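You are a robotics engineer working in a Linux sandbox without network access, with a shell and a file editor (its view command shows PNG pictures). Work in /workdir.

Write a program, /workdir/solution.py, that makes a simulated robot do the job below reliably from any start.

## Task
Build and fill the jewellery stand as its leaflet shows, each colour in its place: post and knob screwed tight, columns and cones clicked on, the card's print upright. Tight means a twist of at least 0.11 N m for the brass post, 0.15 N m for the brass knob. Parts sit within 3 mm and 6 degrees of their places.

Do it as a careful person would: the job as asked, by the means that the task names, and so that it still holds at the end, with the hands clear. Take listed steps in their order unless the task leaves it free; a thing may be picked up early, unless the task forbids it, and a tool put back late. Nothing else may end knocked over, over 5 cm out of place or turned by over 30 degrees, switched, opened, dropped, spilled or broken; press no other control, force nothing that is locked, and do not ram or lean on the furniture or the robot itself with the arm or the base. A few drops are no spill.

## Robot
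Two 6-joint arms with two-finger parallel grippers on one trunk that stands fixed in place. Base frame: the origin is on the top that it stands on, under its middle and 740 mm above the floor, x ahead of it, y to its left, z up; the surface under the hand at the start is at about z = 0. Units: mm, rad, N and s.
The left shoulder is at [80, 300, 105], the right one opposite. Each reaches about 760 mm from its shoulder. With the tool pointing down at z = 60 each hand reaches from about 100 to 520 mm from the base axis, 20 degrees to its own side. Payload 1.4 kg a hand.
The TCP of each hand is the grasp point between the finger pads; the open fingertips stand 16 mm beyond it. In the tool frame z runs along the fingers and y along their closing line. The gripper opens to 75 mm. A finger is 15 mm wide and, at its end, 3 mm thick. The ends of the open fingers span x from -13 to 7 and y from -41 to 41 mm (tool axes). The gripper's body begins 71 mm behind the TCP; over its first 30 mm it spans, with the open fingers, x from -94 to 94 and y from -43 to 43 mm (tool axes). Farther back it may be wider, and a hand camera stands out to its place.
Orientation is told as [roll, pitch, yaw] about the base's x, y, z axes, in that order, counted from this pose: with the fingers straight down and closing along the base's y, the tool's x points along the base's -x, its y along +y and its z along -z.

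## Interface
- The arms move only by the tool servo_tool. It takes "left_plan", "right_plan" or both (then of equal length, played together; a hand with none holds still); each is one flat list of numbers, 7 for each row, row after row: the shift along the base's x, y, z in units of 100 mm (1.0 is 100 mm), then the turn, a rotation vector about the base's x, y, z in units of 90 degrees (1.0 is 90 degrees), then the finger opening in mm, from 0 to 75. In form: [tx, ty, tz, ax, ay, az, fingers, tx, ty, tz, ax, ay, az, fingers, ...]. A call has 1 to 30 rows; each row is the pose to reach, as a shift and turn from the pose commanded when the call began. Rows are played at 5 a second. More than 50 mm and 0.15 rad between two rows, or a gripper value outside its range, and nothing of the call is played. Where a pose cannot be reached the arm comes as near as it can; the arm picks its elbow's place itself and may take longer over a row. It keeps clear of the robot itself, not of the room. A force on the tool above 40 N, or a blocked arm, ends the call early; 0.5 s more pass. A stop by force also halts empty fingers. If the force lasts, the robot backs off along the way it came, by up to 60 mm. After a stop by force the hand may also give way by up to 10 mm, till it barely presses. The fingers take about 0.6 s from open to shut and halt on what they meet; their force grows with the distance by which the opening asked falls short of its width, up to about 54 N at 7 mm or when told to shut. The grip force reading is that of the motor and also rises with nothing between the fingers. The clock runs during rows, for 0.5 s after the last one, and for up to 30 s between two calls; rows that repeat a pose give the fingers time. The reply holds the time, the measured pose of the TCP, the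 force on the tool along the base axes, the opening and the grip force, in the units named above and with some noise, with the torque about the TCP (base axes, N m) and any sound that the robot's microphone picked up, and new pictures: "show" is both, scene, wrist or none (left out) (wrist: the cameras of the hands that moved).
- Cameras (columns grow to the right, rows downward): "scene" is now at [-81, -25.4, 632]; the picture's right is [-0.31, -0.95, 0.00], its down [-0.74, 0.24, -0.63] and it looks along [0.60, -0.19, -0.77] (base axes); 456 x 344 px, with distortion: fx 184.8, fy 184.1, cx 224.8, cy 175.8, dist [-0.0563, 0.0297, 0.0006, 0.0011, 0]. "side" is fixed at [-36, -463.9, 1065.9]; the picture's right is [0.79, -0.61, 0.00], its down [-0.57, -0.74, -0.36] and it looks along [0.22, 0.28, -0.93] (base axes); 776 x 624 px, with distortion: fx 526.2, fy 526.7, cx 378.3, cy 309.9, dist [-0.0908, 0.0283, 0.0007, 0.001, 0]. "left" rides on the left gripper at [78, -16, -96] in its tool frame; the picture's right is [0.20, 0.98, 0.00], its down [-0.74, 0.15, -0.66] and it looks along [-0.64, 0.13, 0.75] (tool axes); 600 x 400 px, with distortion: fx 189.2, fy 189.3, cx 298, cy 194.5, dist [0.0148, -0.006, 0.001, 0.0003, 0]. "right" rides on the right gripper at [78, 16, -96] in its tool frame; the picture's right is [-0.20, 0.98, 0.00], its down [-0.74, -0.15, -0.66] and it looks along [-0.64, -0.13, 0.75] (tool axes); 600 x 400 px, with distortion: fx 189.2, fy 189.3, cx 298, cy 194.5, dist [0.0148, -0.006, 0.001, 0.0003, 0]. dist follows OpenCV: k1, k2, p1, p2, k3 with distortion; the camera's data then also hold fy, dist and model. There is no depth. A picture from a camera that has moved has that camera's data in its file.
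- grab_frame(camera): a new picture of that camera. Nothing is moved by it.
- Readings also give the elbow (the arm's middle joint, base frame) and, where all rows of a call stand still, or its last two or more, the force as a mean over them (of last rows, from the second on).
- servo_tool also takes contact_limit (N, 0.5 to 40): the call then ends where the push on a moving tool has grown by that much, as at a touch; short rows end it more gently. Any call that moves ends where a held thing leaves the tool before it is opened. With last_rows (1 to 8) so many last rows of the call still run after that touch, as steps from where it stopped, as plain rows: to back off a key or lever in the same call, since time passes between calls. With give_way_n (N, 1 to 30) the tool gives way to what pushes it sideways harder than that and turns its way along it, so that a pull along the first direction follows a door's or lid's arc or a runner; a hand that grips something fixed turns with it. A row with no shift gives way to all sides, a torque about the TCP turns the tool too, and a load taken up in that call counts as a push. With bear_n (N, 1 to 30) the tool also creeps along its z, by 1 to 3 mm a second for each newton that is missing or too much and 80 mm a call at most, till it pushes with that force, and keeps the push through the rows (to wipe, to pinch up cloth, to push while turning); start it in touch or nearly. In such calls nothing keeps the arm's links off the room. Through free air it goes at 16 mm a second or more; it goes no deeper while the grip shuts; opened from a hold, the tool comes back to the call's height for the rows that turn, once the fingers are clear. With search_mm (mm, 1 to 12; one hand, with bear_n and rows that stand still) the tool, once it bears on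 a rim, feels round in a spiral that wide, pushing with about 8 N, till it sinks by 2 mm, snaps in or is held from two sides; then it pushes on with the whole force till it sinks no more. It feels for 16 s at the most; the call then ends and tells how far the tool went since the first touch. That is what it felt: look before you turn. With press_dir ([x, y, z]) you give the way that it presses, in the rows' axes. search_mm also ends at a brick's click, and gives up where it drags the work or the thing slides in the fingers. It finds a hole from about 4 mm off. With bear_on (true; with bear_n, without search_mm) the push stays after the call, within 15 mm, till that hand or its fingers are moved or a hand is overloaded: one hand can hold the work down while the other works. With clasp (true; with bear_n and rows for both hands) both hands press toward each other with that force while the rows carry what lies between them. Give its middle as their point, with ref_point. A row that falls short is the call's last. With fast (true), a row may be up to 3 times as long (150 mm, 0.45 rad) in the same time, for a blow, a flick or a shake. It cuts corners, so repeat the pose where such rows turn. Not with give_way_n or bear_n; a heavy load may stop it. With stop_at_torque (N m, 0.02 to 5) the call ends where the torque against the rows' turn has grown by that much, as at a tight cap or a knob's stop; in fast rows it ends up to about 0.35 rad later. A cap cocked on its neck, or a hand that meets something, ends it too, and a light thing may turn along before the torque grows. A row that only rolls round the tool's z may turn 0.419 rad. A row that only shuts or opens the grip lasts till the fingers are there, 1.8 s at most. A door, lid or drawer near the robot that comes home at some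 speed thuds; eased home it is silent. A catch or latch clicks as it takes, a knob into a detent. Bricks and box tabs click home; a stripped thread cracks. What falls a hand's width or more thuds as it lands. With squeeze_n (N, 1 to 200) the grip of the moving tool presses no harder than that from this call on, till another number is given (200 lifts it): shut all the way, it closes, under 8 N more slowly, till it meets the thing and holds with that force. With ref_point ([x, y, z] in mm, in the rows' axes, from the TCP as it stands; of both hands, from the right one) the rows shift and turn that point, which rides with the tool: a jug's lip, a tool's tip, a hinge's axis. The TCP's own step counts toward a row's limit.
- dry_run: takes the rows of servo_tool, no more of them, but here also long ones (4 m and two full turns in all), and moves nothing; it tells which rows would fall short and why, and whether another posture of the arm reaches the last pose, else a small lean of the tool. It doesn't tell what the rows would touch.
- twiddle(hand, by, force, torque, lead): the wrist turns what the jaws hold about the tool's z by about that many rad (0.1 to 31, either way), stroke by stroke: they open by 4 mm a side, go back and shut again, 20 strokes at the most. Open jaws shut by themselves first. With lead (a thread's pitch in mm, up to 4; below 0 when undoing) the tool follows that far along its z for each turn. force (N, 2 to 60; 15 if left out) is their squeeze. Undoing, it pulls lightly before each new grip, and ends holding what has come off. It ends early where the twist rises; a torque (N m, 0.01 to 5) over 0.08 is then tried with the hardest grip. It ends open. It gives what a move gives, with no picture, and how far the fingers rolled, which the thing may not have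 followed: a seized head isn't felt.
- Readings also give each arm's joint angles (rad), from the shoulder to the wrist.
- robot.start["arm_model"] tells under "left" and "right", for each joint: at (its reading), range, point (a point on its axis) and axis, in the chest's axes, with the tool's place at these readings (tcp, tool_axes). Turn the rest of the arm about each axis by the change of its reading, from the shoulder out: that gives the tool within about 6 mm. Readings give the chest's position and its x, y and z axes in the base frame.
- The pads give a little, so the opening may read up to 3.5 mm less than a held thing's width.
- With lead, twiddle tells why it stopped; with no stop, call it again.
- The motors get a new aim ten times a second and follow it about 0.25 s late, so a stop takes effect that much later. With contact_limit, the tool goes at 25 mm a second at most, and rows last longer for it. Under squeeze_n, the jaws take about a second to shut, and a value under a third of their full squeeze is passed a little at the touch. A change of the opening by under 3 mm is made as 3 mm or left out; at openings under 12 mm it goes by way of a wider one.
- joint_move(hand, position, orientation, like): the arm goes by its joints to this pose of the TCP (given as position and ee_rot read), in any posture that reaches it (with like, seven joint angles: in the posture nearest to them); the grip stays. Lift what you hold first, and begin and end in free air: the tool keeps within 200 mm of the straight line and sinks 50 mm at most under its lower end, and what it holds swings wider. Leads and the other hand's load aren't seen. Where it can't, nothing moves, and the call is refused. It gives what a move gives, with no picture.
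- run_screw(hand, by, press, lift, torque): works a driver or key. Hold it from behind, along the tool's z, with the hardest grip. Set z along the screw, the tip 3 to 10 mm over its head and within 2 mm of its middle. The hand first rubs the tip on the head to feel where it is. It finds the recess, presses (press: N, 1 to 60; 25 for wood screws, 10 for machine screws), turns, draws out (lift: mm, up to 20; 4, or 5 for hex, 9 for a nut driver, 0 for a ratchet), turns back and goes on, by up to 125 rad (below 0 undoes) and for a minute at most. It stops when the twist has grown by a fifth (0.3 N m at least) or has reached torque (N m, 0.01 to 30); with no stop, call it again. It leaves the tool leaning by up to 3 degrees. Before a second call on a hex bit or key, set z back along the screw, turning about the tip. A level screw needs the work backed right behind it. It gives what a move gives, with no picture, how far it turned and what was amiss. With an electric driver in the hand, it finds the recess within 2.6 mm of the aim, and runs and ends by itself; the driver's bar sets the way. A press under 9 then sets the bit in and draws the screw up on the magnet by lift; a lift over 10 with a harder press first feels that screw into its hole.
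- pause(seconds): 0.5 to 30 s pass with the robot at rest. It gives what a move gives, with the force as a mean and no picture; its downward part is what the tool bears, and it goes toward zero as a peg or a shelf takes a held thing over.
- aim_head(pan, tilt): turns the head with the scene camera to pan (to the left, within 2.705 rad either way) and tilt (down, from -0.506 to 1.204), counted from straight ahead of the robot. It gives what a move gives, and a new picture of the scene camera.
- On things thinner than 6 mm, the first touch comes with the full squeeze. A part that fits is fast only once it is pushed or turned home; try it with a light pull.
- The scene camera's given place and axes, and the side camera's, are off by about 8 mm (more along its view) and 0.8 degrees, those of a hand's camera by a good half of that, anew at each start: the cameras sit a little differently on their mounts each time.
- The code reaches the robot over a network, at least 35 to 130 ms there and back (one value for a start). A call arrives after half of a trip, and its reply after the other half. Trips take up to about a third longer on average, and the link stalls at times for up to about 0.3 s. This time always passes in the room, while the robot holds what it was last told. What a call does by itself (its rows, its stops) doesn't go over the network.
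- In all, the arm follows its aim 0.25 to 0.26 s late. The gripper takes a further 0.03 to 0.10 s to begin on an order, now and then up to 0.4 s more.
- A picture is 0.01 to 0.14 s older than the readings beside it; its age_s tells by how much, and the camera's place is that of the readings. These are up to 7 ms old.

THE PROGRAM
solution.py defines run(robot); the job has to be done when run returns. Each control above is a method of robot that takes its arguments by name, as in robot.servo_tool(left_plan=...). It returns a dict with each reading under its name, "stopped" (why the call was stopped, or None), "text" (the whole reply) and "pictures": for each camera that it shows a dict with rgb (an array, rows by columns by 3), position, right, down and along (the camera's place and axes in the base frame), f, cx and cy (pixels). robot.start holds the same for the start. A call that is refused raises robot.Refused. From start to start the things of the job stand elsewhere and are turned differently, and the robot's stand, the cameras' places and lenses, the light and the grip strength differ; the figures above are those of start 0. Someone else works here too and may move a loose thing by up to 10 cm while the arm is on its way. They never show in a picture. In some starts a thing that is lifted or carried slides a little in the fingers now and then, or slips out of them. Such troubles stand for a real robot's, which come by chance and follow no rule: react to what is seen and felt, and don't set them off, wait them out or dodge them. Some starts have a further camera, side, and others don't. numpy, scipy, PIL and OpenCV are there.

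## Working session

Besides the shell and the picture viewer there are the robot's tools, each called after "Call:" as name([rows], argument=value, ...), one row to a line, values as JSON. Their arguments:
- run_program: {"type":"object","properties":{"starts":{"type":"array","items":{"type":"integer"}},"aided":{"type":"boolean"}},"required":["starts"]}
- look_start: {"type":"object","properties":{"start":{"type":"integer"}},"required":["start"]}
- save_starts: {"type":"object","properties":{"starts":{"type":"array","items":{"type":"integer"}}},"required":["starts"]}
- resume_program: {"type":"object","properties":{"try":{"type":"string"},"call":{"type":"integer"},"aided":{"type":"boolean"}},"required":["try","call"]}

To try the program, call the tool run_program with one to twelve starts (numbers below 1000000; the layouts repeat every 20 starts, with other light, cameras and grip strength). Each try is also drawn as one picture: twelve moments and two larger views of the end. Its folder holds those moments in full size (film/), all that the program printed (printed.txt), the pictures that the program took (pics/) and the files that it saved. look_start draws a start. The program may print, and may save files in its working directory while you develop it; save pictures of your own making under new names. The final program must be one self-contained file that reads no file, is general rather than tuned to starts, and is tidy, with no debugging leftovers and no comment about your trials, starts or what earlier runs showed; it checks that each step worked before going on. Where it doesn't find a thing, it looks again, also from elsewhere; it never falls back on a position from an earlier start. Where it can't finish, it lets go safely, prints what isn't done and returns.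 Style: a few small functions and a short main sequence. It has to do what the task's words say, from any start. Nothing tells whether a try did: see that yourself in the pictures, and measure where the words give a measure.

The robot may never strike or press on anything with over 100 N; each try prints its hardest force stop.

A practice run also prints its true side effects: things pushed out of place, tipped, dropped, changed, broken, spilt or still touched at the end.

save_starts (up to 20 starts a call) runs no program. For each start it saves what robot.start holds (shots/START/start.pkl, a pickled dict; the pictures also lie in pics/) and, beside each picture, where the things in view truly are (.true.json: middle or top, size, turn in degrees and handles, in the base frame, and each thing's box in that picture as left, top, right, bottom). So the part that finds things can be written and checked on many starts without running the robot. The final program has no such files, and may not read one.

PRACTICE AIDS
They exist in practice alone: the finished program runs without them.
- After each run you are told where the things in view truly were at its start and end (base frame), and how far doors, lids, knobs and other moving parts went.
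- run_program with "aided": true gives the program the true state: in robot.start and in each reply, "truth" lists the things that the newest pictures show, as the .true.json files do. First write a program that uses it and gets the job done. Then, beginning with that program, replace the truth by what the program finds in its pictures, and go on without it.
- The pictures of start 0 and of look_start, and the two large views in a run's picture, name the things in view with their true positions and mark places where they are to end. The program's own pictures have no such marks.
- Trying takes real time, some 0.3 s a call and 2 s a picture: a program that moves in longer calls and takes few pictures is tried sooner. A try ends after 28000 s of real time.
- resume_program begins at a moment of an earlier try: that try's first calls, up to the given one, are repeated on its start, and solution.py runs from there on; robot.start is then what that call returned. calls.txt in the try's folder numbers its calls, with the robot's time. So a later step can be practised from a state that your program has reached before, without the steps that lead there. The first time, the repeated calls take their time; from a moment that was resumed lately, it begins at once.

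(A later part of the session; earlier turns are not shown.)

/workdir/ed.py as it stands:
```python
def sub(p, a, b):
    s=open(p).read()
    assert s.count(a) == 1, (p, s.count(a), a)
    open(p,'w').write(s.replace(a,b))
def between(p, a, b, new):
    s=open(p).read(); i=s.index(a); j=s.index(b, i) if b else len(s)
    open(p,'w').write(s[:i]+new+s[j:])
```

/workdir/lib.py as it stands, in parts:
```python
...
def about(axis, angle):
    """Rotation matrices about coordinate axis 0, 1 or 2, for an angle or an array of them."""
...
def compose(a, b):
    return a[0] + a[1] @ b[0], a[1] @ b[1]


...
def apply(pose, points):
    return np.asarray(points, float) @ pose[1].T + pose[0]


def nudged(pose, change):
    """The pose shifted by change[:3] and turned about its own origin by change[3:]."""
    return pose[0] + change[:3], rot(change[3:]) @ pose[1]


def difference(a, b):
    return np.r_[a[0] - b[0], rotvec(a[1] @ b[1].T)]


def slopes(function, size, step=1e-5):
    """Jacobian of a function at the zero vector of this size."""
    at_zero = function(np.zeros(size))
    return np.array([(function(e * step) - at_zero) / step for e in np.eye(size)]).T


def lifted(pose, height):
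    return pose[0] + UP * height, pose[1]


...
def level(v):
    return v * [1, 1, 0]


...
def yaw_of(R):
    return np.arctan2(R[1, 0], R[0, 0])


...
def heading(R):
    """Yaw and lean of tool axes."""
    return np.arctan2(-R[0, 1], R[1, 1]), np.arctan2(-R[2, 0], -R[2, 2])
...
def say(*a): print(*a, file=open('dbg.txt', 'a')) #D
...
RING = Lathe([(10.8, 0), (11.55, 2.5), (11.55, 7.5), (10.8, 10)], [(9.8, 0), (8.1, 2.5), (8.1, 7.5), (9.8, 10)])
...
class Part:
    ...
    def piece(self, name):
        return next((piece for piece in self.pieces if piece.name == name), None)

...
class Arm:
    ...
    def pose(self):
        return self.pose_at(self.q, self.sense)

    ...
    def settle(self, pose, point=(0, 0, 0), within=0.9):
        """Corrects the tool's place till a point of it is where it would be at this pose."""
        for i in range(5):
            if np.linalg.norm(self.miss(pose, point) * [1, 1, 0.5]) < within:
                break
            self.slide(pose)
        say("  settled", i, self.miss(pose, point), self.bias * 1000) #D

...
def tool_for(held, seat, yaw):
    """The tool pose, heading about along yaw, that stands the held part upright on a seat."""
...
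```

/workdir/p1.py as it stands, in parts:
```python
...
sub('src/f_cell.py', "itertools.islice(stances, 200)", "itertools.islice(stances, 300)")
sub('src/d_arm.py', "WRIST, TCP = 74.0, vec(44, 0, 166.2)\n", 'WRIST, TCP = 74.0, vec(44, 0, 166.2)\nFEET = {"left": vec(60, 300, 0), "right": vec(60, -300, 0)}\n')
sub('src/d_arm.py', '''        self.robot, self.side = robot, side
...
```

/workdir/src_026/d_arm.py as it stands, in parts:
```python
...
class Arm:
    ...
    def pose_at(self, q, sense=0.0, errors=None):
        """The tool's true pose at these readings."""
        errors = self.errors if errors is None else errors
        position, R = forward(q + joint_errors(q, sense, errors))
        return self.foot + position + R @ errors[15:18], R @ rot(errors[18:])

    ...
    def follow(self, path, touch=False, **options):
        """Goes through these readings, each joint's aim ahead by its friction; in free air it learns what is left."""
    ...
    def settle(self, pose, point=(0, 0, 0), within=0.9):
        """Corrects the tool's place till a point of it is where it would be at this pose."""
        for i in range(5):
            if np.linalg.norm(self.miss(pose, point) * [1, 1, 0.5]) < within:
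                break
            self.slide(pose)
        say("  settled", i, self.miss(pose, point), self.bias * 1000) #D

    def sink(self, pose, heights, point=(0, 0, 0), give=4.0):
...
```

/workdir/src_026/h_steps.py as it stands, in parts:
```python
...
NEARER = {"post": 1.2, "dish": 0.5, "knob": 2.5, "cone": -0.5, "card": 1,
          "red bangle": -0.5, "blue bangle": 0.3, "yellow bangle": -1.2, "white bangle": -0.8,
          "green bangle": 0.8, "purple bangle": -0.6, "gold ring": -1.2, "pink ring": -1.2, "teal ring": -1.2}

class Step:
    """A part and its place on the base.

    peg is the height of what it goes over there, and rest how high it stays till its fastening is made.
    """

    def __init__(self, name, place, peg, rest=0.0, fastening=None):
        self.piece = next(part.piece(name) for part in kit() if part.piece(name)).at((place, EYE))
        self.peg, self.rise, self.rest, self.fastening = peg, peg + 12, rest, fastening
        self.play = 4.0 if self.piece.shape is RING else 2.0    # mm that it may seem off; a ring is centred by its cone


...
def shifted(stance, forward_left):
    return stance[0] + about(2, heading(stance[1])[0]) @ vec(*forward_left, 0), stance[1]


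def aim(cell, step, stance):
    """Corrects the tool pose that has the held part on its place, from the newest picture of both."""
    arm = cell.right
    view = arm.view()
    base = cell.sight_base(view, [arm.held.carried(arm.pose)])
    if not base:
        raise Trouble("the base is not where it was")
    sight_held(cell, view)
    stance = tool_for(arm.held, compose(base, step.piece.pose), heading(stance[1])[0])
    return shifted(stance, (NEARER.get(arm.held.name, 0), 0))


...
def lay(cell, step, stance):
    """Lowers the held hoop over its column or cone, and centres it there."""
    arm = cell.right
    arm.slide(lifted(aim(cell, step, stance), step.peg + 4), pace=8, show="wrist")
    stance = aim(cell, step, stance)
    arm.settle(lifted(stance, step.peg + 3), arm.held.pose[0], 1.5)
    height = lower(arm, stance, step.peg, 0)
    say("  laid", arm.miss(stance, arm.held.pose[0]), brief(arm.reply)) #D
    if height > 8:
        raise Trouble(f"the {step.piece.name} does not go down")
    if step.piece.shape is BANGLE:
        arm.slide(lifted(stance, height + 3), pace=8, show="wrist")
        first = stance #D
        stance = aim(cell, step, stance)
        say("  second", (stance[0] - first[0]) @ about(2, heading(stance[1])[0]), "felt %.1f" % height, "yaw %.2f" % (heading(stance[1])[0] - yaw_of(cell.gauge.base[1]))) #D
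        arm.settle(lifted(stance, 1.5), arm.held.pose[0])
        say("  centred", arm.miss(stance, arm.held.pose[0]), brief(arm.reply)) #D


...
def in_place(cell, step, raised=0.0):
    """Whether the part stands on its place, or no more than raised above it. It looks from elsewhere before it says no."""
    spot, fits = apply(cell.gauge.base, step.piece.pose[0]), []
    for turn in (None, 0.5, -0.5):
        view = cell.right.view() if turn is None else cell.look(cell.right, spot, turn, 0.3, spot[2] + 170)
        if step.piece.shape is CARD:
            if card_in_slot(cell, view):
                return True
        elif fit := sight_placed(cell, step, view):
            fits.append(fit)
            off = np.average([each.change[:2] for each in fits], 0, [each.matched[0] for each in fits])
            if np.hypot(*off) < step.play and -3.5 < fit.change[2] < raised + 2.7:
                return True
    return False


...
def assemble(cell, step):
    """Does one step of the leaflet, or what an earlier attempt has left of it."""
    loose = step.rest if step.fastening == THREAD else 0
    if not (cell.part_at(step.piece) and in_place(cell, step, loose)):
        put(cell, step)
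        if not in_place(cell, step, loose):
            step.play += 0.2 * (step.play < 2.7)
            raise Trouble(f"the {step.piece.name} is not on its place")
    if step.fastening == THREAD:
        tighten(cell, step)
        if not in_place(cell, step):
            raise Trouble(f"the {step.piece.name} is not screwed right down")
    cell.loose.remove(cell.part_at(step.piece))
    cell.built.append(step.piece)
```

```bash
cd /workdir && for f in runs/02[46]_start*/dbg.txt; do echo "== $f"; awk '/^put red/{p=1} /^pick blue/{p=0} p' $f | grep "held\|laid\|second\|centred\|placed\|TROUB" | cut -c1-120 | tail -n +2; done | head -210
```

```text
== runs/024_start13/dbg.txt
  held [139] [166] [-2.4 -0.3  1.9 -5.8 -2.1  2.4]  [141] [-2.7 -0.4  2.3 -5.  -5.9  2.2] w 67.7
  laid [ 1.3  0.9 -1.4] t728 F[0.9, -1.9, 7.3] M[0.01, 0.29, -0.01] w67.7 f58 
  held [55] [68] [-0.6 -0.5 -0.1  3.6 27.2 -0.2]  [53] [-0.5 -0.4 -0.1  1.7 33.9  0.2] w 67.7
  second [ 2.5  0.8 -0.5] felt -0.4 yaw 2.47
  centred [-0.7  0.6  1. ] t734 F[0.6, 0.4, -2.2] M[0.08, -0.01, 0.03] w67.7 f57 
  placed red bangle [130] [185] [ -2.6   0.1  -0.4   1.5 -17.1   0.1]
  placed red bangle [60] [87] [-1.6  0.4  0.   0.3 -1.9 -0. ]
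== runs/024_start20/dbg.txt
  held [173] [204] [ -1.9  -0.2   2.   -1.2 -10.    0.3]  [172] [ -2.   -0.2   2.2  -1.5 -12.3   0.4] w 67.6
  laid [ 1.   0.5 -1.9] t735 F[0.9, 0.9, 5.9] M[-0.1, 0.09, 0.07] w67.6 f54 
  held [91] [104] [-0.6 -0.7 -0.3 12.6 -0.7 -2.3]  [91] [-0.6 -0.7 -0.4 12.9 -1.  -2.3] w 67.6
  second [ 1.7  0.6 -2. ] felt -0.9 yaw 2.49
  centred [0.5 0.3 1.2] t739 F[-4.5, -1.2, -1.5] M[-0.03, 0.01, -0.04] w67.6 f54 
  placed red bangle [197] [212] [-1.8  0.9 -0.6 -6.4 -7.8  0.1]
== runs/024_start21/dbg.txt
  held [164] [189] [-2.7 -0.7  2.5 -0.1 -3.9  0.8]  [163] [-3.  -0.8  3.  -0.4 -8.   0.9] w 68.2
  laid [ 0.3  0.3 -1.4] t761 F[-1.0, 0.8, 6.1] M[-0.11, -0.04, -0.02] w68.2 f53 
  held [75] [90] [-0.9 -0.9 -0.  10.3 -2.4 -1.1]  [74] [-0.9 -0.9  0.1  7.7  0.9 -0.6] w 68.2
  second [ 2.4  0.1 -2.3] felt -0.4 yaw 2.53
  centred [0.4 0.4 1.3] t766 F[4.9, 1.7, 0.3] M[0.0, 0.07, 0.02] w68.2 f53 
  placed red bangle [192] [211] [ -1.6   1.2  -0.6  -8.4 -11.4   0.1]
== runs/024_start22/dbg.txt
  held [154] [193] [ -2.9  -0.4   3.   -4.9 -11.7   1.3]  [156] [ -3.2  -0.5   3.6  -5.5 -16.8   1.5] w 67.5
  laid [ 0.7  1.  -1.4] t854 F[1.0, 1.1, 5.3] M[-0.07, -0.02, 0.07] w67.5 f60 
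  held [79] [97] [ -1.6  -0.8   0.4  13.1 -10.8  -1.7]  [78] [ -1.7  -0.8   0.6  12.2 -10.7  -1.5] w 67.5
  second [ 2.4  0.5 -2.1] felt -0.4 yaw 2.59
  centred [0.2 0.1 3.1] t857 F[-2.6, -2.2, 0.1] M[-0.02, -0.05, 0.03] w67.5 f59 
  placed red bangle [147] [215] [ -1.2  -0.1  -0.2   2.8 -13.5  -0.2]
== runs/024_start23/dbg.txt
  held [160] [193] [ -3.9  -0.8   3.2 -18.3 -13.2   3.9]  [161] [ -4.3  -0.9   3.8 -17.7 -19.3   3.7] w 68.5
  laid [ 0.2 -0.1 -2.4] t924 F[1.4, 0.6, 6.8] M[-0.04, 0.19, 0.02] w68.5 f58 
  held [76] [99] [ -2.7  -0.8   0.3  10.1 -18.   -1.5]  [79] [ -2.9  -0.8   0.5  10.  -18.4  -1.4] w 68.5
  second [ 2.3 -0.5 -2.4] felt -1.4 yaw 2.58
  centred [-0.3  0.3  2.5] t928 F[-5.0, -1.1, -1.1] M[0.0, -0.08, 0.01] w68.5 f58 
  placed red bangle [150] [212] [ -0.6  -1.4  -0.4  -4.7 -16.3   0.5]
== runs/024_start26/dbg.txt
  held [163] [199] [  1.7  -0.6   1.4  -3.7 -13.9   1.8]  [162] [  1.7  -0.6   1.4  -4.  -14.    1.8] w 68.2
  laid [-0.9  1.1  1.5] t809 F[-0.1, 0.1, 7.5] M[-0.22, 0.08, -0.02] w68.2 f54 
  held [67] [96] [ 1.8 -0.6  1.4 -3.4 -7.9  1.8]  [76] [ 3.  -0.9 -0.4  9.3  3.8 -0.5] w 68.2
  second [-0.3  0.8  1.3] felt 2.5 yaw 2.49
  centred [0.5 0.5 2. ] t814 F[-0.6, 0.9, -1.8] M[0.0, -0.06, 0.06] w68.2 f54 
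  placed red bangle [124] [219] [ 0.2 -0.5 -0.5  0.2 -3.2 -0. ]
== runs/024_start27/dbg.txt
  held [149] [170] [-1.6 -0.5  2.1 -3.3  1.6  2.4]  [151] [-1.8 -0.5  2.4 -3.4 -0.8  2.6] w 68.4
  laid [ 0.1  0.4 -1.3] t790 F[1.8, -0.7, 6.9] M[0.08, 0.06, 0.06] w68.4 f50 
  held [63] [69] [-1.4 -0.6  1.7 -3.7 -0.7  2.9]  [64] [-1.6 -0.7  2.1 -3.5 -3.8  3. ] w 68.4
  second [0.5 0.6 0.1] felt -0.3 yaw 2.40
  centred [ 0.4 -0.6  2. ] t791 F[0.3, -0.5, -2.5] M[-0.01, -0.08, 0.03] w68.4 f50 
  placed red bangle [193] [210] [  1.5  -1.   -0.9 -13.4  -7.7   0. ]
== runs/024_start29/dbg.txt
  held [165] [197] [ -1.4  -0.7   2.7 -11.7 -14.8   2.8]  [167] [ -1.6  -0.8   3.  -11.4 -18.4   2.7] w 68.2
  laid [-0.3  0.5 -1. ] t816 F[-0.3, 2.2, 7.3] M[-0.21, -0.04, -0.02] w68.2 f58 
  held [77] [91] [ -0.   -0.8   0.1   9.8 -10.   -1. ]  [82] [  0.2  -0.6  -0.8   6.3 -27.3  -0.4] w 68.2
  second [ 1.7 -1.2 -2.4] felt -0.0 yaw 2.47
  centred [0.4 0.4 2.2] t823 F[-3.5, -0.8, -0.8] M[0.05, -0.01, -0.04] w68.2 f58 
  placed red bangle [162] [213] [-0.7  0.5 -0.6 -6.  -8.   0.1]
== runs/024_start30/dbg.txt
  held [155] [193] [-1.  -0.6  1.8 -4.  -5.6  1.4]  [152] [-1.2 -0.6  2.1 -3.1 -8.6  1.2] w 68.2
  laid [ 0.4 -0.8  1.3] t751 F[0.7, -1.9, 6.1] M[0.01, 0.11, 0.08] w68.2 f55 
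  held [65] [96] [ -0.1  -0.2  -1.5   0.2 -42.    0.1]  [67] [  0.1  -0.1  -2.7   7.  -65.8  -0.8] w 68.2
  second [ 2.4 -0.1 -2.4] felt 2.3 yaw 2.56
  centred [ 0.  -1.1  3.5] t758 F[-1.8, -4.5, 6.5] M[0.05, -0.01, 0.04] w68.2 f55 
  placed red bangle [158] [227] [ 1.6  0.9 -0.6  2.8 -5.5 -0. ]
== runs/024_start32/dbg.txt
  held [82] [99] [ 0.8  0.   0.7 -3.7 28.   3.9]  [84] [ 0.6  0.   0.9 -3.7 30.4  3.9] w 68.2
  laid [0.3 0.4 1.3] t731 F[-1.1, 1.1, 3.8] M[0.07, 0.11, -0.04] w68.2 f57 
  held [0] [5] [0. 0. 0. 0. 0. 0.] SLID [92] [ 2.1  0.   1.7 -7.7 77.6  9.4] w 68.2
  second [-0.1 -1.5  1.6] felt 2.3 yaw 0.94
  centred [ 0.4 -0.   3.1] t732 F[-0.2, 0.7, -3.3] M[0.03, -0.05, 0.02] w68.2 f58 
  placed red bangle [115] [135] [ 2.8  2.8 -1.  -5.6  4.6 -0. ]
  placed red bangle [38] [41] [ 2.4  2.6 -0.1  1.3  0.5 -0. ]
  placed red bangle [112] [167] [ 1.   1.3 -0.1 -6.5 -7.6 -0.1]
== runs/026_start102/dbg.txt
  held [147] [196] [ -3.3  -0.7   1.6 -12.3 -11.3   3. ]  [153] [ -3.6  -0.7   2.1 -11.  -15.3   2.7] w 68.3
  laid [ 1.3  0.1 -1.3] t941 F[3.0, -0.3, 7.9] M[0.07, 0.24, -0.02] w68.3 f60 
  held [83] [102] [ -2.6  -0.9  -0.1  11.9 -13.   -1.5]  [83] [ -2.7  -0.9  -0.1  12.6 -15.8  -1.5] w 68.3
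  second [ 1.3  0.3 -1.1] felt -0.3 yaw 2.58
  centred [-0.1 -0.3  1.9] t946 F[-2.1, -2.1, -0.7] M[0.02, -0.07, 0.04] w68.3 f60 
  placed red bangle [160] [217] [-0.5 -0.5 -0.1  3.  -8.6 -0.1]
== runs/026_start104/dbg.txt
  held [174] [202] [ -2.6  -0.7   2.4 -14.  -20.7   3.4]  [172] [ -2.8  -0.8   2.6 -14.1 -23.7   3.4] w 67.7
  laid [-0.5 -0.2 -2.4] t938 F[-1.3, 0.1, 6.2] M[0.0, -0.03, 0.05] w67.7 f51 
  held [88] [105] [ -1.   -0.8  -0.7   5.8 -18.6  -0.1]  [93] [ -1.   -0.8  -1.    7.8 -26.4  -0.5] w 67.7
  second [ 3.1 -0.3 -2.5] felt -1.4 yaw 2.45
  centred [2.  1.1 2.6] t945 F[-3.4, -1.5, 0.0] M[-0.05, 0.0, -0.07] w67.7 f51 
  placed red bangle [159] [212] [-0.9  3.   0.  13.9 -9.7 -0.1]
  placed red bangle [29] [29] [-0.3  2.9 -0.  -0.4 -0.2  0. ]
  placed red bangle [138] [179] [-1.9  2.6 -0.1  0.9 18.3  0.5]
TROUBLE Trouble('the red bangle is not on its place') t959
  placed red bangle [121] [162] [-1.3  2.5 -0.2 -9.1 -1.8  0.2]
  placed red bangle [26] [26] [-0.2  2.9 -0.  -0.3 -0.   0. ]
  placed red bangle [133] [181] [-1.3  3.2 -0.3 -1.9 11.1  0.1]
  held [166] [200] [ -1.6  -0.7   2.1 -10.2  -7.7   3. ]  [169] [ -1.8  -0.7   2.4  -9.6 -10.7   2.9] w 67.5
  held [169] [200] [-1.7 -0.7  2.1 -9.5 -6.6  2.9]  [169] [-1.8 -0.7  2.3 -9.2 -8.9  2.8] w 67.5
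  held [169] [200] [-1.7 -0.7  2.1 -9.1 -7.9  2.8]  [171] [ -1.8  -0.7   2.4  -8.5 -10.1   2.6] w 67.5
  laid [ 0.8  0.6 -1.8] t1014 F[1.1, -0.2, 6.4] M[0.08, 0.04, 0.08] w67.5 f51 
  held [83] [105] [ -0.2  -0.7  -1.2  14.1 -10.9  -1.6]  [82] [ -0.   -0.6  -1.6  14.7 -18.9  -1.6] w 67.5
  second [ 3.   0.1 -2. ] felt -0.8 yaw 2.45
  centred [1.5 1.8 2.6] t1022 F[1.3, 0.8, -1.2] M[-0.01, 0.07, -0.03] w67.5 f51 
  placed red bangle [147] [187] [-1.7  3.5 -0.1 -1.3 -8.4 -0. ]
  placed red bangle [27] [27] [-0.3  3.7 -0.  -1.6 -0.4  0. ]
  placed red bangle [116] [167] [-2.3  3.7 -0.1  1.3 11.8  0.2]
TROUBLE Trouble('the red bangle is not on its place') t1036
  placed red bangle [113] [162] [ -1.5   3.   -0.2 -10.3   0.2   0. ]
  placed red bangle [20] [20] [-0.3  3.8 -0.  -0.6  0.   0. ]
  placed red bangle [103] [162] [-1.5  3.9 -0.5 -7.2  2.1  0. ]
  held [173] [215] [-0.9 -0.6  2.6 -4.2 -5.2  0.7]  [174] [-1.  -0.6  2.8 -3.8 -7.1  0.6] w 67.5
  held [167] [214] [-0.9 -0.6  2.5 -5.9 -1.7  1.1]  [169] [-1.  -0.6  2.7 -6.  -4.1  1.1] w 67.5
  held [169] [215] [-0.8 -0.4  2.4 -1.4 -1.1  0.2]  [169] [-0.9 -0.4  2.6 -1.  -2.9  0.1] w 67.5
  laid [-0.7 -0.3 -2. ] t1092 F[-0.2, 2.1, 6.0] M[-0.09, -0.03, -0.02] w67.5 f50 
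  held [89] [112] [ 0.3 -0.8  0.5  9.5  8.9 -2.3]  [89] [ 0.3 -0.8  0.6  9.5 11.8 -2.3] w 67.5
  second [ 2.2  1.  -1.5] felt -1.0 yaw 2.45
  centred [ 1.1 -0.6  2.7] t1100 F[1.0, 1.9, -1.9] M[0.05, -0.02, -0.03] w67.5 f51 
  placed red bangle [169] [216] [  0.6   0.4  -0.5 -11.5  -9.   -0. ]
== runs/026_start105/dbg.txt
== runs/026_start108/dbg.txt
  held [161] [194] [-2.9 -0.7  2.9  0.7 -6.1  0.2]  [160] [ -3.2  -0.7   3.4   1.9 -10.7   0. ] w 68.3
  laid [-0.3  0.4 -0.9] t884 F[2.1, 0.2, 8.6] M[-0.06, 0.09, 0.07] w68.3 f51 
  held [69] [96] [-1.2 -0.5  0.6  8.3 30.3 -1.7]  [65] [-0.9 -0.1  1.4 -5.7 59.7  1.4] w 68.3
  second [ 2.2  0.2 -1.6] felt 0.1 yaw 2.54
  centred [0.4 0.3 1.8] t890 F[-2.9, -0.6, -0.6] M[-0.05, 0.04, -0.03] w68.3 f52 
  placed red bangle [137] [206] [ -1.7   1.1  -0.5  -4.2 -12.4  -0. ]
== runs/026_start110/dbg.txt
  held [156] [189] [-1.4 -0.7  1.6 -6.  -3.3  1.7]  [158] [-1.5 -0.7  1.8 -5.9 -5.5  1.6] w 68.2
  laid [ 0.1 -0.1  1.2] t901 F[-0.5, 1.5, 5.6] M[-0.14, 0.01, -0.02] w68.2 f55 
  held [53] [93] [-0.1 -0.5  0.2  0.4 21.   0.3] SLID [68] [-1.7 -0.6  2.  -6.7 -3.5  1.7] w 68.2
  second [0.6 0.5 1.3] felt 2.2 yaw 2.56
  centred [-0.4  0.5  2.5] t905 F[0.9, -0.2, 0.5] M[0.02, 0.06, -0.02] w68.2 f55 
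  placed red bangle [155] [217] [  1.   -0.5  -0.4  -6.  -12.2   0. ]
== runs/026_start111/dbg.txt
  held [174] [202] [-0.8 -0.3  0.8  0.2 -2.5  0.6]  [174] [-0.9 -0.3  0.9  0.1 -3.1  0.7] w 67.7
  laid [ 1.3 -0.  -0.6] t871 F[-0.1, 1.8, 7.8] M[-0.2, 0.07, -0.04] w67.7 f51 
  held [85] [107] [ 0.5 -0.7 -1.3 14.5 -0.3 -1.4]  [87] [ 0.5 -0.7 -1.5 15.5 -2.9 -1.6] w 67.7
  second [ 1.5  1.7 -1.5] felt 0.4 yaw 2.39
  centred [0.5 0.4 1.8] t875 F[-2.8, -2.8, 0.2] M[-0.06, 0.01, -0.05] w67.7 f51 
  placed red bangle [187] [225] [ -1.1  -0.1  -0.8  -4.6 -10.4   0.1]
== runs/026_start114/dbg.txt
  held [156] [172] [-2.5 -0.4  2.5 -3.9 -9.3  1.6]  [157] [ -2.8  -0.5   2.8  -4.4 -12.8   1.8] w 67.5
  laid [ 0.2  0.2 -0. ] t988 F[1.1, -1.2, 5.7] M[0.01, 0.04, 0.08] w67.5 f53 
  held [60] [74] [-1.  -0.6  0.3  4.7 -2.  -0.9]  [60] [-1.1 -0.6  0.5  5.7 -3.7 -1.2] w 67.5
  second [ 2.2  0.5 -1.2] felt 1.0 yaw 2.60
  centred [0.1 1.6 2.3] t996 F[-0.6, 0.4, 3.0] M[-0.09, 0.02, -0.07] w67.5 f54 
  placed red bangle [158] [195] [ -3.   -0.   -0.1  -0.6 -14.4   0.1]
  placed red bangle [74] [92] [-2.2  0.4  0.  -1.2 -4.4  0. ]
  placed red bangle [122] [162] [ -2.4   1.1  -1.   -7.3 -12.5  -0. ]
TROUBLE Trouble('the red bangle is not on its place') t1009
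  placed red bangle [114] [130] [ -2.7   0.4  -0.2   0.1 -10.5   0.1]
  placed red bangle [82] [97] [-2.4  0.2  0.  -2.2 -6.  -0. ]
  placed red bangle [124] [164] [ -2.6   1.2  -0.9  -5.6 -12.5  -0.1]
  held [171] [197] [-1.4 -0.5  0.8 -5.7 -8.   2. ]  [171] [-1.4 -0.5  0.9 -5.7 -9.1  2. ] w 68.1
  held [172] [197] [-1.4 -0.5  0.8 -6.2 -7.9  2.1]  [172] [-1.4 -0.5  0.9 -6.1 -8.9  2.1] w 68.1
  held [174] [198] [-1.3 -0.5  0.8 -7.2 -9.7  2.4]  [173] [ -1.4  -0.5   0.9  -6.8 -10.8   2.3] w 68.1
  laid [ 1.   0.4 -2.2] t1062 F[0.3, 0.9, 7.6] M[0.09, 0.16, 0.08] w68.1 f54 
  held [82] [97] [ -1.2  -0.6   0.5  -2.9 -14.4   1.6]  [83] [ -1.2  -0.6   0.6  -3.1 -15.7   1.6] w 68.1
  second [ 1.   0.5 -0.2] felt -1.2 yaw 2.34
  centred [0.3 0.3 2.2] t1067 F[-3.6, -2.0, -1.3] M[-0.02, -0.05, 0.03] w68.1 f54 
  placed red bangle [178] [219] [  1.1  -1.2  -0.6 -22.   -3.4   0. ]
== runs/026_start115/dbg.txt
  held [165] [188] [ 1.  -0.4  1.3  0.3 -0.6  0.6]  [167] [ 1.  -0.4  1.4  0.2 -1.1  0.6] w 68.2
  laid [-1.7 -0.9  0.7] t890 F[1.0, -0.6, 8.5] M[-0.1, 0.02, -0.09] w68.2 f58 
  held [73] [90] [ 1.  -0.5  1.6 -0.7 -1.   1.1]  [73] [ 1.  -0.5  1.7 -2.3  0.9  1.6] w 68.2
  second [-0.5  0.5  0.1] felt 1.7 yaw 2.48
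  centred [ 0.3 -0.8  1.3] t896 F[4.4, 0.7, 0.3] M[0.03, 0.06, 0.05] w68.2 f58 
  placed red bangle [163] [217] [  1.9  -0.9  -0.6 -22.8  -7.6   0.1]
  placed red bangle [121] [191] [  2.2  -0.9  -0.5  -4.6 -10.9   0. ]
  placed red bangle [157] [189] [ 1.6 -0.6 -0.1  1.3 18.   0.1]
TROUBLE Trouble('the red bangle is not on its place') t907
  placed red bangle [123] [164] [  2.2  -0.9  -0.5 -10.6  -5.4   0.1]
  placed red bangle [147] [185] [  1.5  -1.   -0.7 -13.1  -6.   -0.1]
== runs/026_start116/dbg.txt
  held [150] [177] [-1.  -0.7  2.  -2.4  0.7  2.1]  [150] [-1.1 -0.7  2.3 -2.3 -1.   2.1] w 68.0
  laid [1.6 0.7 0.8] t925 F[0.3, 0.0, 9.7] M[-0.04, -0.04, -0.03] w68.0 f52 
  held [60] [79] [-0.8 -0.4  2.3 -9.  14.   3.7]  [59] [-0.9 -0.5  2.7 -9.2 12.   3.9] w 68.0
  second [0.5 0.3 1. ] felt 1.8 yaw 2.42
  centred [ 0.7 -0.2  1.3] t932 F[-0.7, 0.6, 1.0] M[-0.1, 0.0, 0.0] w68.0 f52 
  placed red bangle [137] [213] [ 0.4  0.5 -0.7 -9.4 -4.1  0. ]
== runs/026_start117/dbg.txt
== runs/026_start118/dbg.txt
  held [157] [177] [ -1.2  -0.5   1.3 -11.5  -2.1   4.8]  [157] [ -1.3  -0.6   1.5 -11.6  -3.8   4.9] w 68.3
  laid [ 0.8  1.5 -1.8] t867 F[0.7, -0.7, 7.2] M[-0.06, 0.17, 0.0] w68.3 f54 
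  held [65] [76] [ 0.2 -0.6 -0.4 -4.  17.6  2.8]  [70] [ -1.3  -0.6   1.6 -14.2   0.5   5.8] w 68.3
  second [ 1.9  0.3 -1.1] felt -0.8 yaw 2.47
  centred [ 0.5 -0.3  1.3] t871 F[4.1, 2.0, 0.4] M[-0.07, 0.02, 0.04] w68.3 f54 
  placed red bangle [178] [207] [ -0.6   0.9  -0.5  -5.  -11.8   0.1]
== runs/026_start119/dbg.txt
  held [160] [193] [-3.3 -0.6  3.  -4.8 -6.3  1.7]  [162] [ -3.6  -0.7   3.5  -4.4 -11.9   1.6] w 67.4
  laid [ 0.1  1.5 -2.4] t924 F[1.1, 1.4, 8.3] M[0.02, 0.21, -0.03] w67.4 f50 
  held [61] [97] [-1.6 -0.5  0.6 -3.7  5.   1.3]  [69] [-1.8 -0.5  1.1 -4.6  7.   1.5] w 67.4
  second [ 2.8  0.2 -2. ] felt -1.4 yaw 2.42
  centred [-0.   0.4  1.6] t928 F[4.0, 2.4, 0.1] M[-0.06, 0.01, -0.08] w67.4 f49 
  placed red bangle [152] [210] [-2.1  0.9 -0.4 -9.6 -4.6  0.1]
  placed red bangle [20] [20] [ 0.6  0.7 -0.1 -0.5  0.1  0. ]
  placed red bangle [114] [163] [-2.   1.7 -0.8 -7.1 -8.  -0.1]
TROUBLE Trouble('the red bangle is not on its place') t941
  placed red bangle [105] [169] [-0.9 -0.4 -0.2 -4.3 -2.3  0.1]
```

```bash
cd /workdir && cat > an7.py <<'E'
import re,sys,glob,numpy as np
np.set_printoptions(precision=2,suppress=True,linewidth=200)
rows=[];names=[]
num=lambda s:[float(x) for x in re.findall(r'-?\d+\.?\d*',s)]
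for f in sorted(sum((glob.glob(f'runs/{r}_start*/dbg.txt') for r in sys.argv[1:]),[])):
    L=open(f).read().split('\n')
    for i,l in enumerate(L):
        if l.startswith('put '): name=l.split()[1]
        if l.startswith('  second'):
            a=num(l); sec=np.array(a[:3]); felt,yaw=a[3:5]
            laid=next(num(x)[:3] for x in L[i::-1] if x.startswith('  laid'))
            c=next(num(x)[:3] for x in L[i:] if x.startswith('  centred'))
            ps=[]
            for x in L[i:]:
                if x.startswith(('pick','put')): break
                if x.startswith('  placed'): ps.append(num(x))
            if not ps: continue
            ps=np.array(ps); p=np.average(ps[:,2:4],0,ps[:,0]+1e-3)
            R=np.array([[np.cos(yaw),np.sin(yaw)],[-np.sin(yaw),np.cos(yaw)]])
            by=-np.pi/2; Rb=np.array([[np.cos(by),np.sin(by)],[-np.sin(by),np.cos(by)]])
            cm=R@Rb@np.array(c[:2])
            rows.append((felt,*sec,*(R@p),*cm,c[2],*(R@Rb@laid[:2]))); names.append(name)
A=np.array(rows); names=np.array(names)
felt,sx,sy,sz,px,py,cx,cy,cz,lx,ly=A.T
H=np.array([names==n for n in 'red blue yellow white green purple'.split()],float).T
def reg(tag,y,*xs):
    X=np.c_[(H,)+xs]; c=np.linalg.lstsq(X,y,rcond=None)[0]; print(tag,c,'sd %.2f'%(y-X@c).std())
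print(len(A),'raw',px.std(),py.std(), 'r>2',(np.hypot(px,py)>2).mean(),'r>2.5',(np.hypot(px,py)>2.5).mean())
reg('fwd',px)
reg('fwd cx',px,cx)
reg('fwd cx felt2',px,cx,felt-sz)
reg('fwd cx felt sz',px,cx,felt,sz)
reg('fwd cx sx',px,cx,sx)
reg('fwd cx sx felt',px,cx,sx,felt)
reg('fwd cx sx felt sz',px,cx,sx,felt,sz)
reg('fwd all',px,cx,sx,felt,sz,cz,lx,cy,sy)
reg('lat',py)
reg('lat cy',py,cy)
reg('lat all',py,cy,sy,sx,felt,sz,cx,ly)
E
python3 an7.py 024 026
```

```text
132 raw 1.1620254394417822 0.9440228501792549 r>2 0.19696969696969696 r>2.5 0.07575757575757576
fwd [ 0.73  0.4   0.08  0.05 -0.1   0.11] sd 1.13
fwd cx [ 0.27  0.4  -0.09  0.1  -0.05  0.11  1.1 ] sd 0.89
fwd cx felt2 [ 0.01  0.11 -0.35 -0.2  -0.26  0.07  1.11  0.22] sd 0.86
fwd cx felt sz [-0.02  0.13 -0.48 -0.15 -0.38 -0.02  1.07  0.15 -0.28] sd 0.85
fwd cx sx [-0.34  0.27 -1.07 -0.06 -0.52 -0.35  0.96  0.41] sd 0.83
fwd cx sx felt [-0.6   0.08 -1.27 -0.32 -0.57 -0.36  0.99  0.54  0.22] sd 0.81
fwd cx sx felt sz [-0.59  0.06 -1.26 -0.33 -0.59 -0.35  0.99  0.51  0.22 -0.04] sd 0.81
fwd all [-0.29  0.3  -1.01 -0.15 -0.52 -0.21  0.98  0.5   0.21 -0.05 -0.12  0.01  0.26 -0.06] sd 0.80
lat [-0.02  0.58 -0.28 -0.18  0.38  0.44] sd 0.88
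lat cy [ 0.13  0.6  -0.25 -0.08  0.06  0.33  1.11] sd 0.65
lat all [ 0.1   0.46 -0.45 -0.13  0.19  0.22  1.08  0.36  0.05 -0.04  0.03 -0.26  0.18] sd 0.58
```

```bash
cd /workdir && grep -A3 "^NEARER" src_024/h_steps.py src_026/h_steps.py; diff <(sed -n '/^def lay/,/^def click_on/p' runs/024_start13/solution.py) <(sed -n '/^def lay/,/^def click_on/p' src/h_steps.py); grep -A3 "^NEARER" runs/024_start13/solution.py; cat >> an7.py <<'E'
for n in 'red blue yellow white green purple'.split():
    m=names==n; r=(px-cx-0.5*sx)[m]; l=(py-cy-0.5*sy)[m]; print(n,'fwd %.2f sd %.2f lat %.2f sd %.2f'%(r.mean(),r.std(),l.mean(),l.std()))
E
python3 an7.py 024 | tail -6; python3 an7.py 026 | tail -6
grep -h "  placed" runs/02[46]_start*/dbg.txt | python3 -c "
import sys,re,numpy as np,collections
D=collections.defaultdict(list)
for l in sys.stdin:
    n=l.split('[')[0].strip()[7:]; a=[float(x) for x in re.findall(r'-?\d+\.?\d*',l)]
    if a[0]>12 and a[0]>0.4*a[1]: D[n].append(np.hypot(a[2],a[3]))
for n,v in D.items(): print(n,len(v),np.percentile(v,[50,90,99,100]).round(1))
"
```

```text
src_024/h_steps.py:NEARER = {"post": 1.2, "dish": 0.5, "knob": 2.5, "blue bangle": 0.9, "yellow bangle": -1.2, "white bangle": -0.8,
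src_024/h_steps.py-          "cone": -0.5, "gold ring": -1.2, "pink ring": -1.2, "teal ring": -1.2, "card": 1}
src_024/h_steps.py-
src_024/h_steps.py-
--
src_026/h_steps.py:NEARER = {"post": 1.2, "dish": 0.5, "knob": 2.5, "cone": -0.5, "card": 1,
src_026/h_steps.py-          "red bangle": -0.5, "blue bangle": 0.3, "yellow bangle": -1.2, "white bangle": -0.8,
src_026/h_steps.py-          "green bangle": 0.8, "purple bangle": -0.6, "gold ring": -1.2, "pink ring": -1.2, "teal ring": -1.2}
src_026/h_steps.py-
NEARER = {"post": 1.2, "dish": 0.5, "knob": 2.5, "blue bangle": 0.9, "yellow bangle": -1.2, "white bangle": -0.8,
          "cone": -0.5, "gold ring": -1.2, "pink ring": -1.2, "teal ring": -1.2, "card": 1}


red fwd -0.24 sd 1.25 lat 0.21 sd 0.57
blue fwd 0.67 sd 0.58 lat 0.36 sd 0.50
yellow fwd -1.24 sd 0.74 lat -0.47 sd 0.76
white fwd -0.09 sd 0.95 lat -0.28 sd 0.39
green fwd -1.07 sd 0.44 lat 0.39 sd 0.23
purple fwd 0.26 sd 0.70 lat 0.50 sd 0.48
red fwd -0.70 sd 0.81 lat -0.20 sd 0.56
blue fwd -0.22 sd 0.74 lat 0.44 sd 0.85
yellow fwd -1.33 sd 0.59 lat -0.40 sd 0.75
white fwd -0.10 sd 0.53 lat -0.04 sd 0.45
green fwd -0.12 sd 0.38 lat 0.21 sd 0.41
purple fwd -1.04 sd 0.77 lat 0.24 sd 0.84
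post 200 [0.3 0.5 0.6 0.7]
dish 20 [0.8 1.2 1.3 1.3]
knob 280 [0.4 0.6 0.7 0.8]
column 40 [0.2 0.3 0.6 0.7]
red bangle 48 [2.3 3.7 4.3 4.4]
blue bangle 42 [2.1 3.3 3.8 3.9]
yellow bangle 44 [2.1 3.6 3.9 3.9]
white bangle 20 [0.8 1.6 1.6 1.6]
green bangle 29 [1.1 2.4 3.7 4.2]
purple bangle 32 [1.6 3.2 3.8 4.1]
cone 60 [0.2 0.8 1.2 1.2]
gold ring 20 [1.7 2.8 3.  3. ]
pink ring 20 [1.7 2.3 2.6 2.7]
teal ring 20 [1.3 2.1 3.  3. ]
```

```bash
cd /workdir && cat > e1.py <<'E'
from ed import *
sub('src/d_arm.py', '''        say("  settled", i, self.miss(pose, point), self.bias * 1000) #D
''', '''        say("  settled", self.miss(pose, point), self.bias * 1000) #D

    def trim(self, pose, point):
        """Takes out what is left of a sideways miss with the wrist, whose steps are finer than the arm's."""
        wrist = np.eye(6)[3:5]
        for _ in range(8):
            miss = self.miss(pose, point)[:2]
            say("    trim", miss) #D
            if np.hypot(*miss) < 0.55:
                break
            levers = slopes(lambda turn: apply(self.pose_at(self.q + turn @ wrist), point)[:2], 2)
            self.follow([self.angles - np.linalg.solve(levers, miss) @ wrist])
''')
sub('src/d_arm.py', 'for i in range(5):', 'for _ in range(5):')
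between('src/h_steps.py', 'NEARER = {', '\n\n\nclass Step', '''NEARER = {"post": 1.2, "dish": 0.5, "knob": 2.5, "cone": -0.5, "card": 1, "blue bangle": 0.4, "white bangle": -0.7,
          "green bangle": 1, "gold ring": -1.2, "pink ring": -1.2, "teal ring": -1.2}''')
E
cat ed.py
```

```text
def sub(p, a, b):
    s=open(p).read()
    assert s.count(a) == 1, (p, s.count(a), a)
    open(p,'w').write(s.replace(a,b))
def between(p, a, b, new):
    s=open(p).read(); i=s.index(a); j=s.index(b, i) if b else len(s)
    open(p,'w').write(s[:i]+new+s[j:])
```

```bash
cd /workdir && cat >> e1.py <<'E'
sub('src/h_steps.py', '''        self.play = 4.0 if self.piece.shape is RING else 2.0    # mm that it may seem off; a ring is centred by its cone
''', '''        self.play = 4.4 if self.piece.shape is RING else 2.3    # mm that it may seem off; a ring is centred by its cone
        self.off, self.lead = np.zeros(3), np.zeros(3)    # how far off it was last seen, and how far aside it is aimed
''')
sub('src/h_steps.py', '''    stance = tool_for(arm.held, compose(base, step.piece.pose), heading(stance[1])[0])
    return shifted(stance, (NEARER.get(arm.held.name, 0), 0))
''', '''    stance = tool_for(arm.held, compose((base[0] + step.lead, base[1]), step.piece.pose), heading(stance[1])[0])
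    return shifted(stance, (NEARER.get(arm.held.name, 0), 0))
''')
between('src/h_steps.py', '''        first = stance #D
''', '''        say("  centred"''', '''        change = difference(aim(cell, step, stance), stance)
        say("  second", change[:3] @ about(2, heading(stance[1])[0]), "felt %.1f" % height, "yaw %.2f" % (heading(stance[1])[0] - yaw_of(cell.gauge.base[1]))) #D
        stance = lifted(nudged(stance, change * [1, 1, 0, 1, 1, 1] / 2), height + 2)
        arm.settle(stance, arm.held.pose[0], 1.5)
        arm.trim(stance, arm.held.pose[0])
''')
sub('src/h_steps.py', '''    """Lowers the held hoop over its column or cone, and centres it there."""''',
 '''    """Lowers the held hoop over its cone or column. A bangle is centred by the mean of the looks from above and below."""''')
sub('src/h_steps.py', '''            off = np.average([each.change[:2] for each in fits], 0, [each.matched[0] for each in fits])
            if np.hypot(*off) < step.play and -3.5 < fit.change[2] < raised + 2.7:
''', '''            step.off = level(np.average([each.change[:3] for each in fits], 0, [each.matched[0] for each in fits]))
            if np.linalg.norm(step.off) + 0.6 / len(fits) < step.play and -3.5 < fit.change[2] < raised + 2.7:
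''')
sub('src/h_steps.py', '''            step.play += 0.2 * (step.play < 2.7)
''', '''            step.play, step.lead = step.play + 0.1, np.clip(step.lead - step.off / 2, -1.5, 1.5)
''')
E
python3 e1.py && ./build.sh && diff -r src src_026 | head -120
```

```text
diff -r src/d_arm.py src_026/d_arm.py
184c184
<         for _ in range(5):
---
>         for i in range(5):
188,199c188
<         say("  settled", self.miss(pose, point), self.bias * 1000) #D
< 
<     def trim(self, pose, point):
<         """Takes out what is left of a sideways miss with the wrist, whose steps are finer than the arm's."""
<         wrist = np.eye(6)[3:5]
<         for _ in range(8):
<             miss = self.miss(pose, point)[:2]
<             say("    trim", miss) #D
<             if np.hypot(*miss) < 0.55:
<                 break
<             levers = slopes(lambda turn: apply(self.pose_at(self.q + turn @ wrist), point)[:2], 2)
<             self.follow([self.angles - np.linalg.solve(levers, miss) @ wrist])
---
>         say("  settled", i, self.miss(pose, point), self.bias * 1000) #D
diff -r src/f_cell.py src_026/f_cell.py
229,230d228
<             for view in views:
<                 view.maps.clear()
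diff -r src/h_steps.py src_026/h_steps.py
11,12c11,13
< NEARER = {"post": 1.2, "dish": 0.5, "knob": 2.5, "cone": -0.5, "card": 1, "blue bangle": 0.4, "white bangle": -0.7,
<           "green bangle": 1, "gold ring": -1.2, "pink ring": -1.2, "teal ring": -1.2}
---
> NEARER = {"post": 1.2, "dish": 0.5, "knob": 2.5, "cone": -0.5, "card": 1,
>           "red bangle": -0.5, "blue bangle": 0.3, "yellow bangle": -1.2, "white bangle": -0.8,
>           "green bangle": 0.8, "purple bangle": -0.6, "gold ring": -1.2, "pink ring": -1.2, "teal ring": -1.2}
24,25c25
<         self.play = 4.4 if self.piece.shape is RING else 2.3    # mm that it may seem off; a ring is centred by its cone
<         self.off, self.lead = np.zeros(3), np.zeros(3)    # how far off it was last seen, and how far aside it is aimed
---
>         self.play = 4.0 if self.piece.shape is RING else 2.0    # mm that it may seem off; a ring is centred by its cone
67c67
<     stance = tool_for(arm.held, compose((base[0] + step.lead, base[1]), step.piece.pose), heading(stance[1])[0])
---
>     stance = tool_for(arm.held, compose(base, step.piece.pose), heading(stance[1])[0])
108c108
<     """Lowers the held hoop over its cone or column. A bangle is centred by the mean of the looks from above and below."""
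---
>     """Lowers the held hoop over its column or cone, and centres it there."""
119,123c119,122
<         change = difference(aim(cell, step, stance), stance)
<         say("  second", change[:3] @ about(2, heading(stance[1])[0]), "felt %.1f" % height, "yaw %.2f" % (heading(stance[1])[0] - yaw_of(cell.gauge.base[1]))) #D
<         stance = lifted(nudged(stance, change * [1, 1, 0, 1, 1, 1] / 2), height + 2)
<         arm.settle(stance, arm.held.pose[0], 1.5)
<         arm.trim(stance, arm.held.pose[0])
---
>         first = stance #D
>         stance = aim(cell, step, stance)
>         say("  second", (stance[0] - first[0]) @ about(2, heading(stance[1])[0]), "felt %.1f" % height, "yaw %.2f" % (heading(stance[1])[0] - yaw_of(cell.gauge.base[1]))) #D
>         arm.settle(lifted(stance, 1.5), arm.held.pose[0])
187,188c186,187
<             step.off = level(np.average([each.change[:3] for each in fits], 0, [each.matched[0] for each in fits]))
<             if np.linalg.norm(step.off) + 0.6 / len(fits) < step.play and -3.5 < fit.change[2] < raised + 2.7:
---
>             off = np.average([each.change[:2] for each in fits], 0, [each.matched[0] for each in fits])
>             if np.hypot(*off) < step.play and -3.5 < fit.change[2] < raised + 2.7:
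258c257
<             step.play, step.lead = step.play + 0.1, np.clip(step.lead - step.off / 2, -1.5, 1.5)
---
>             step.play += 0.2 * (step.play < 2.7)
```

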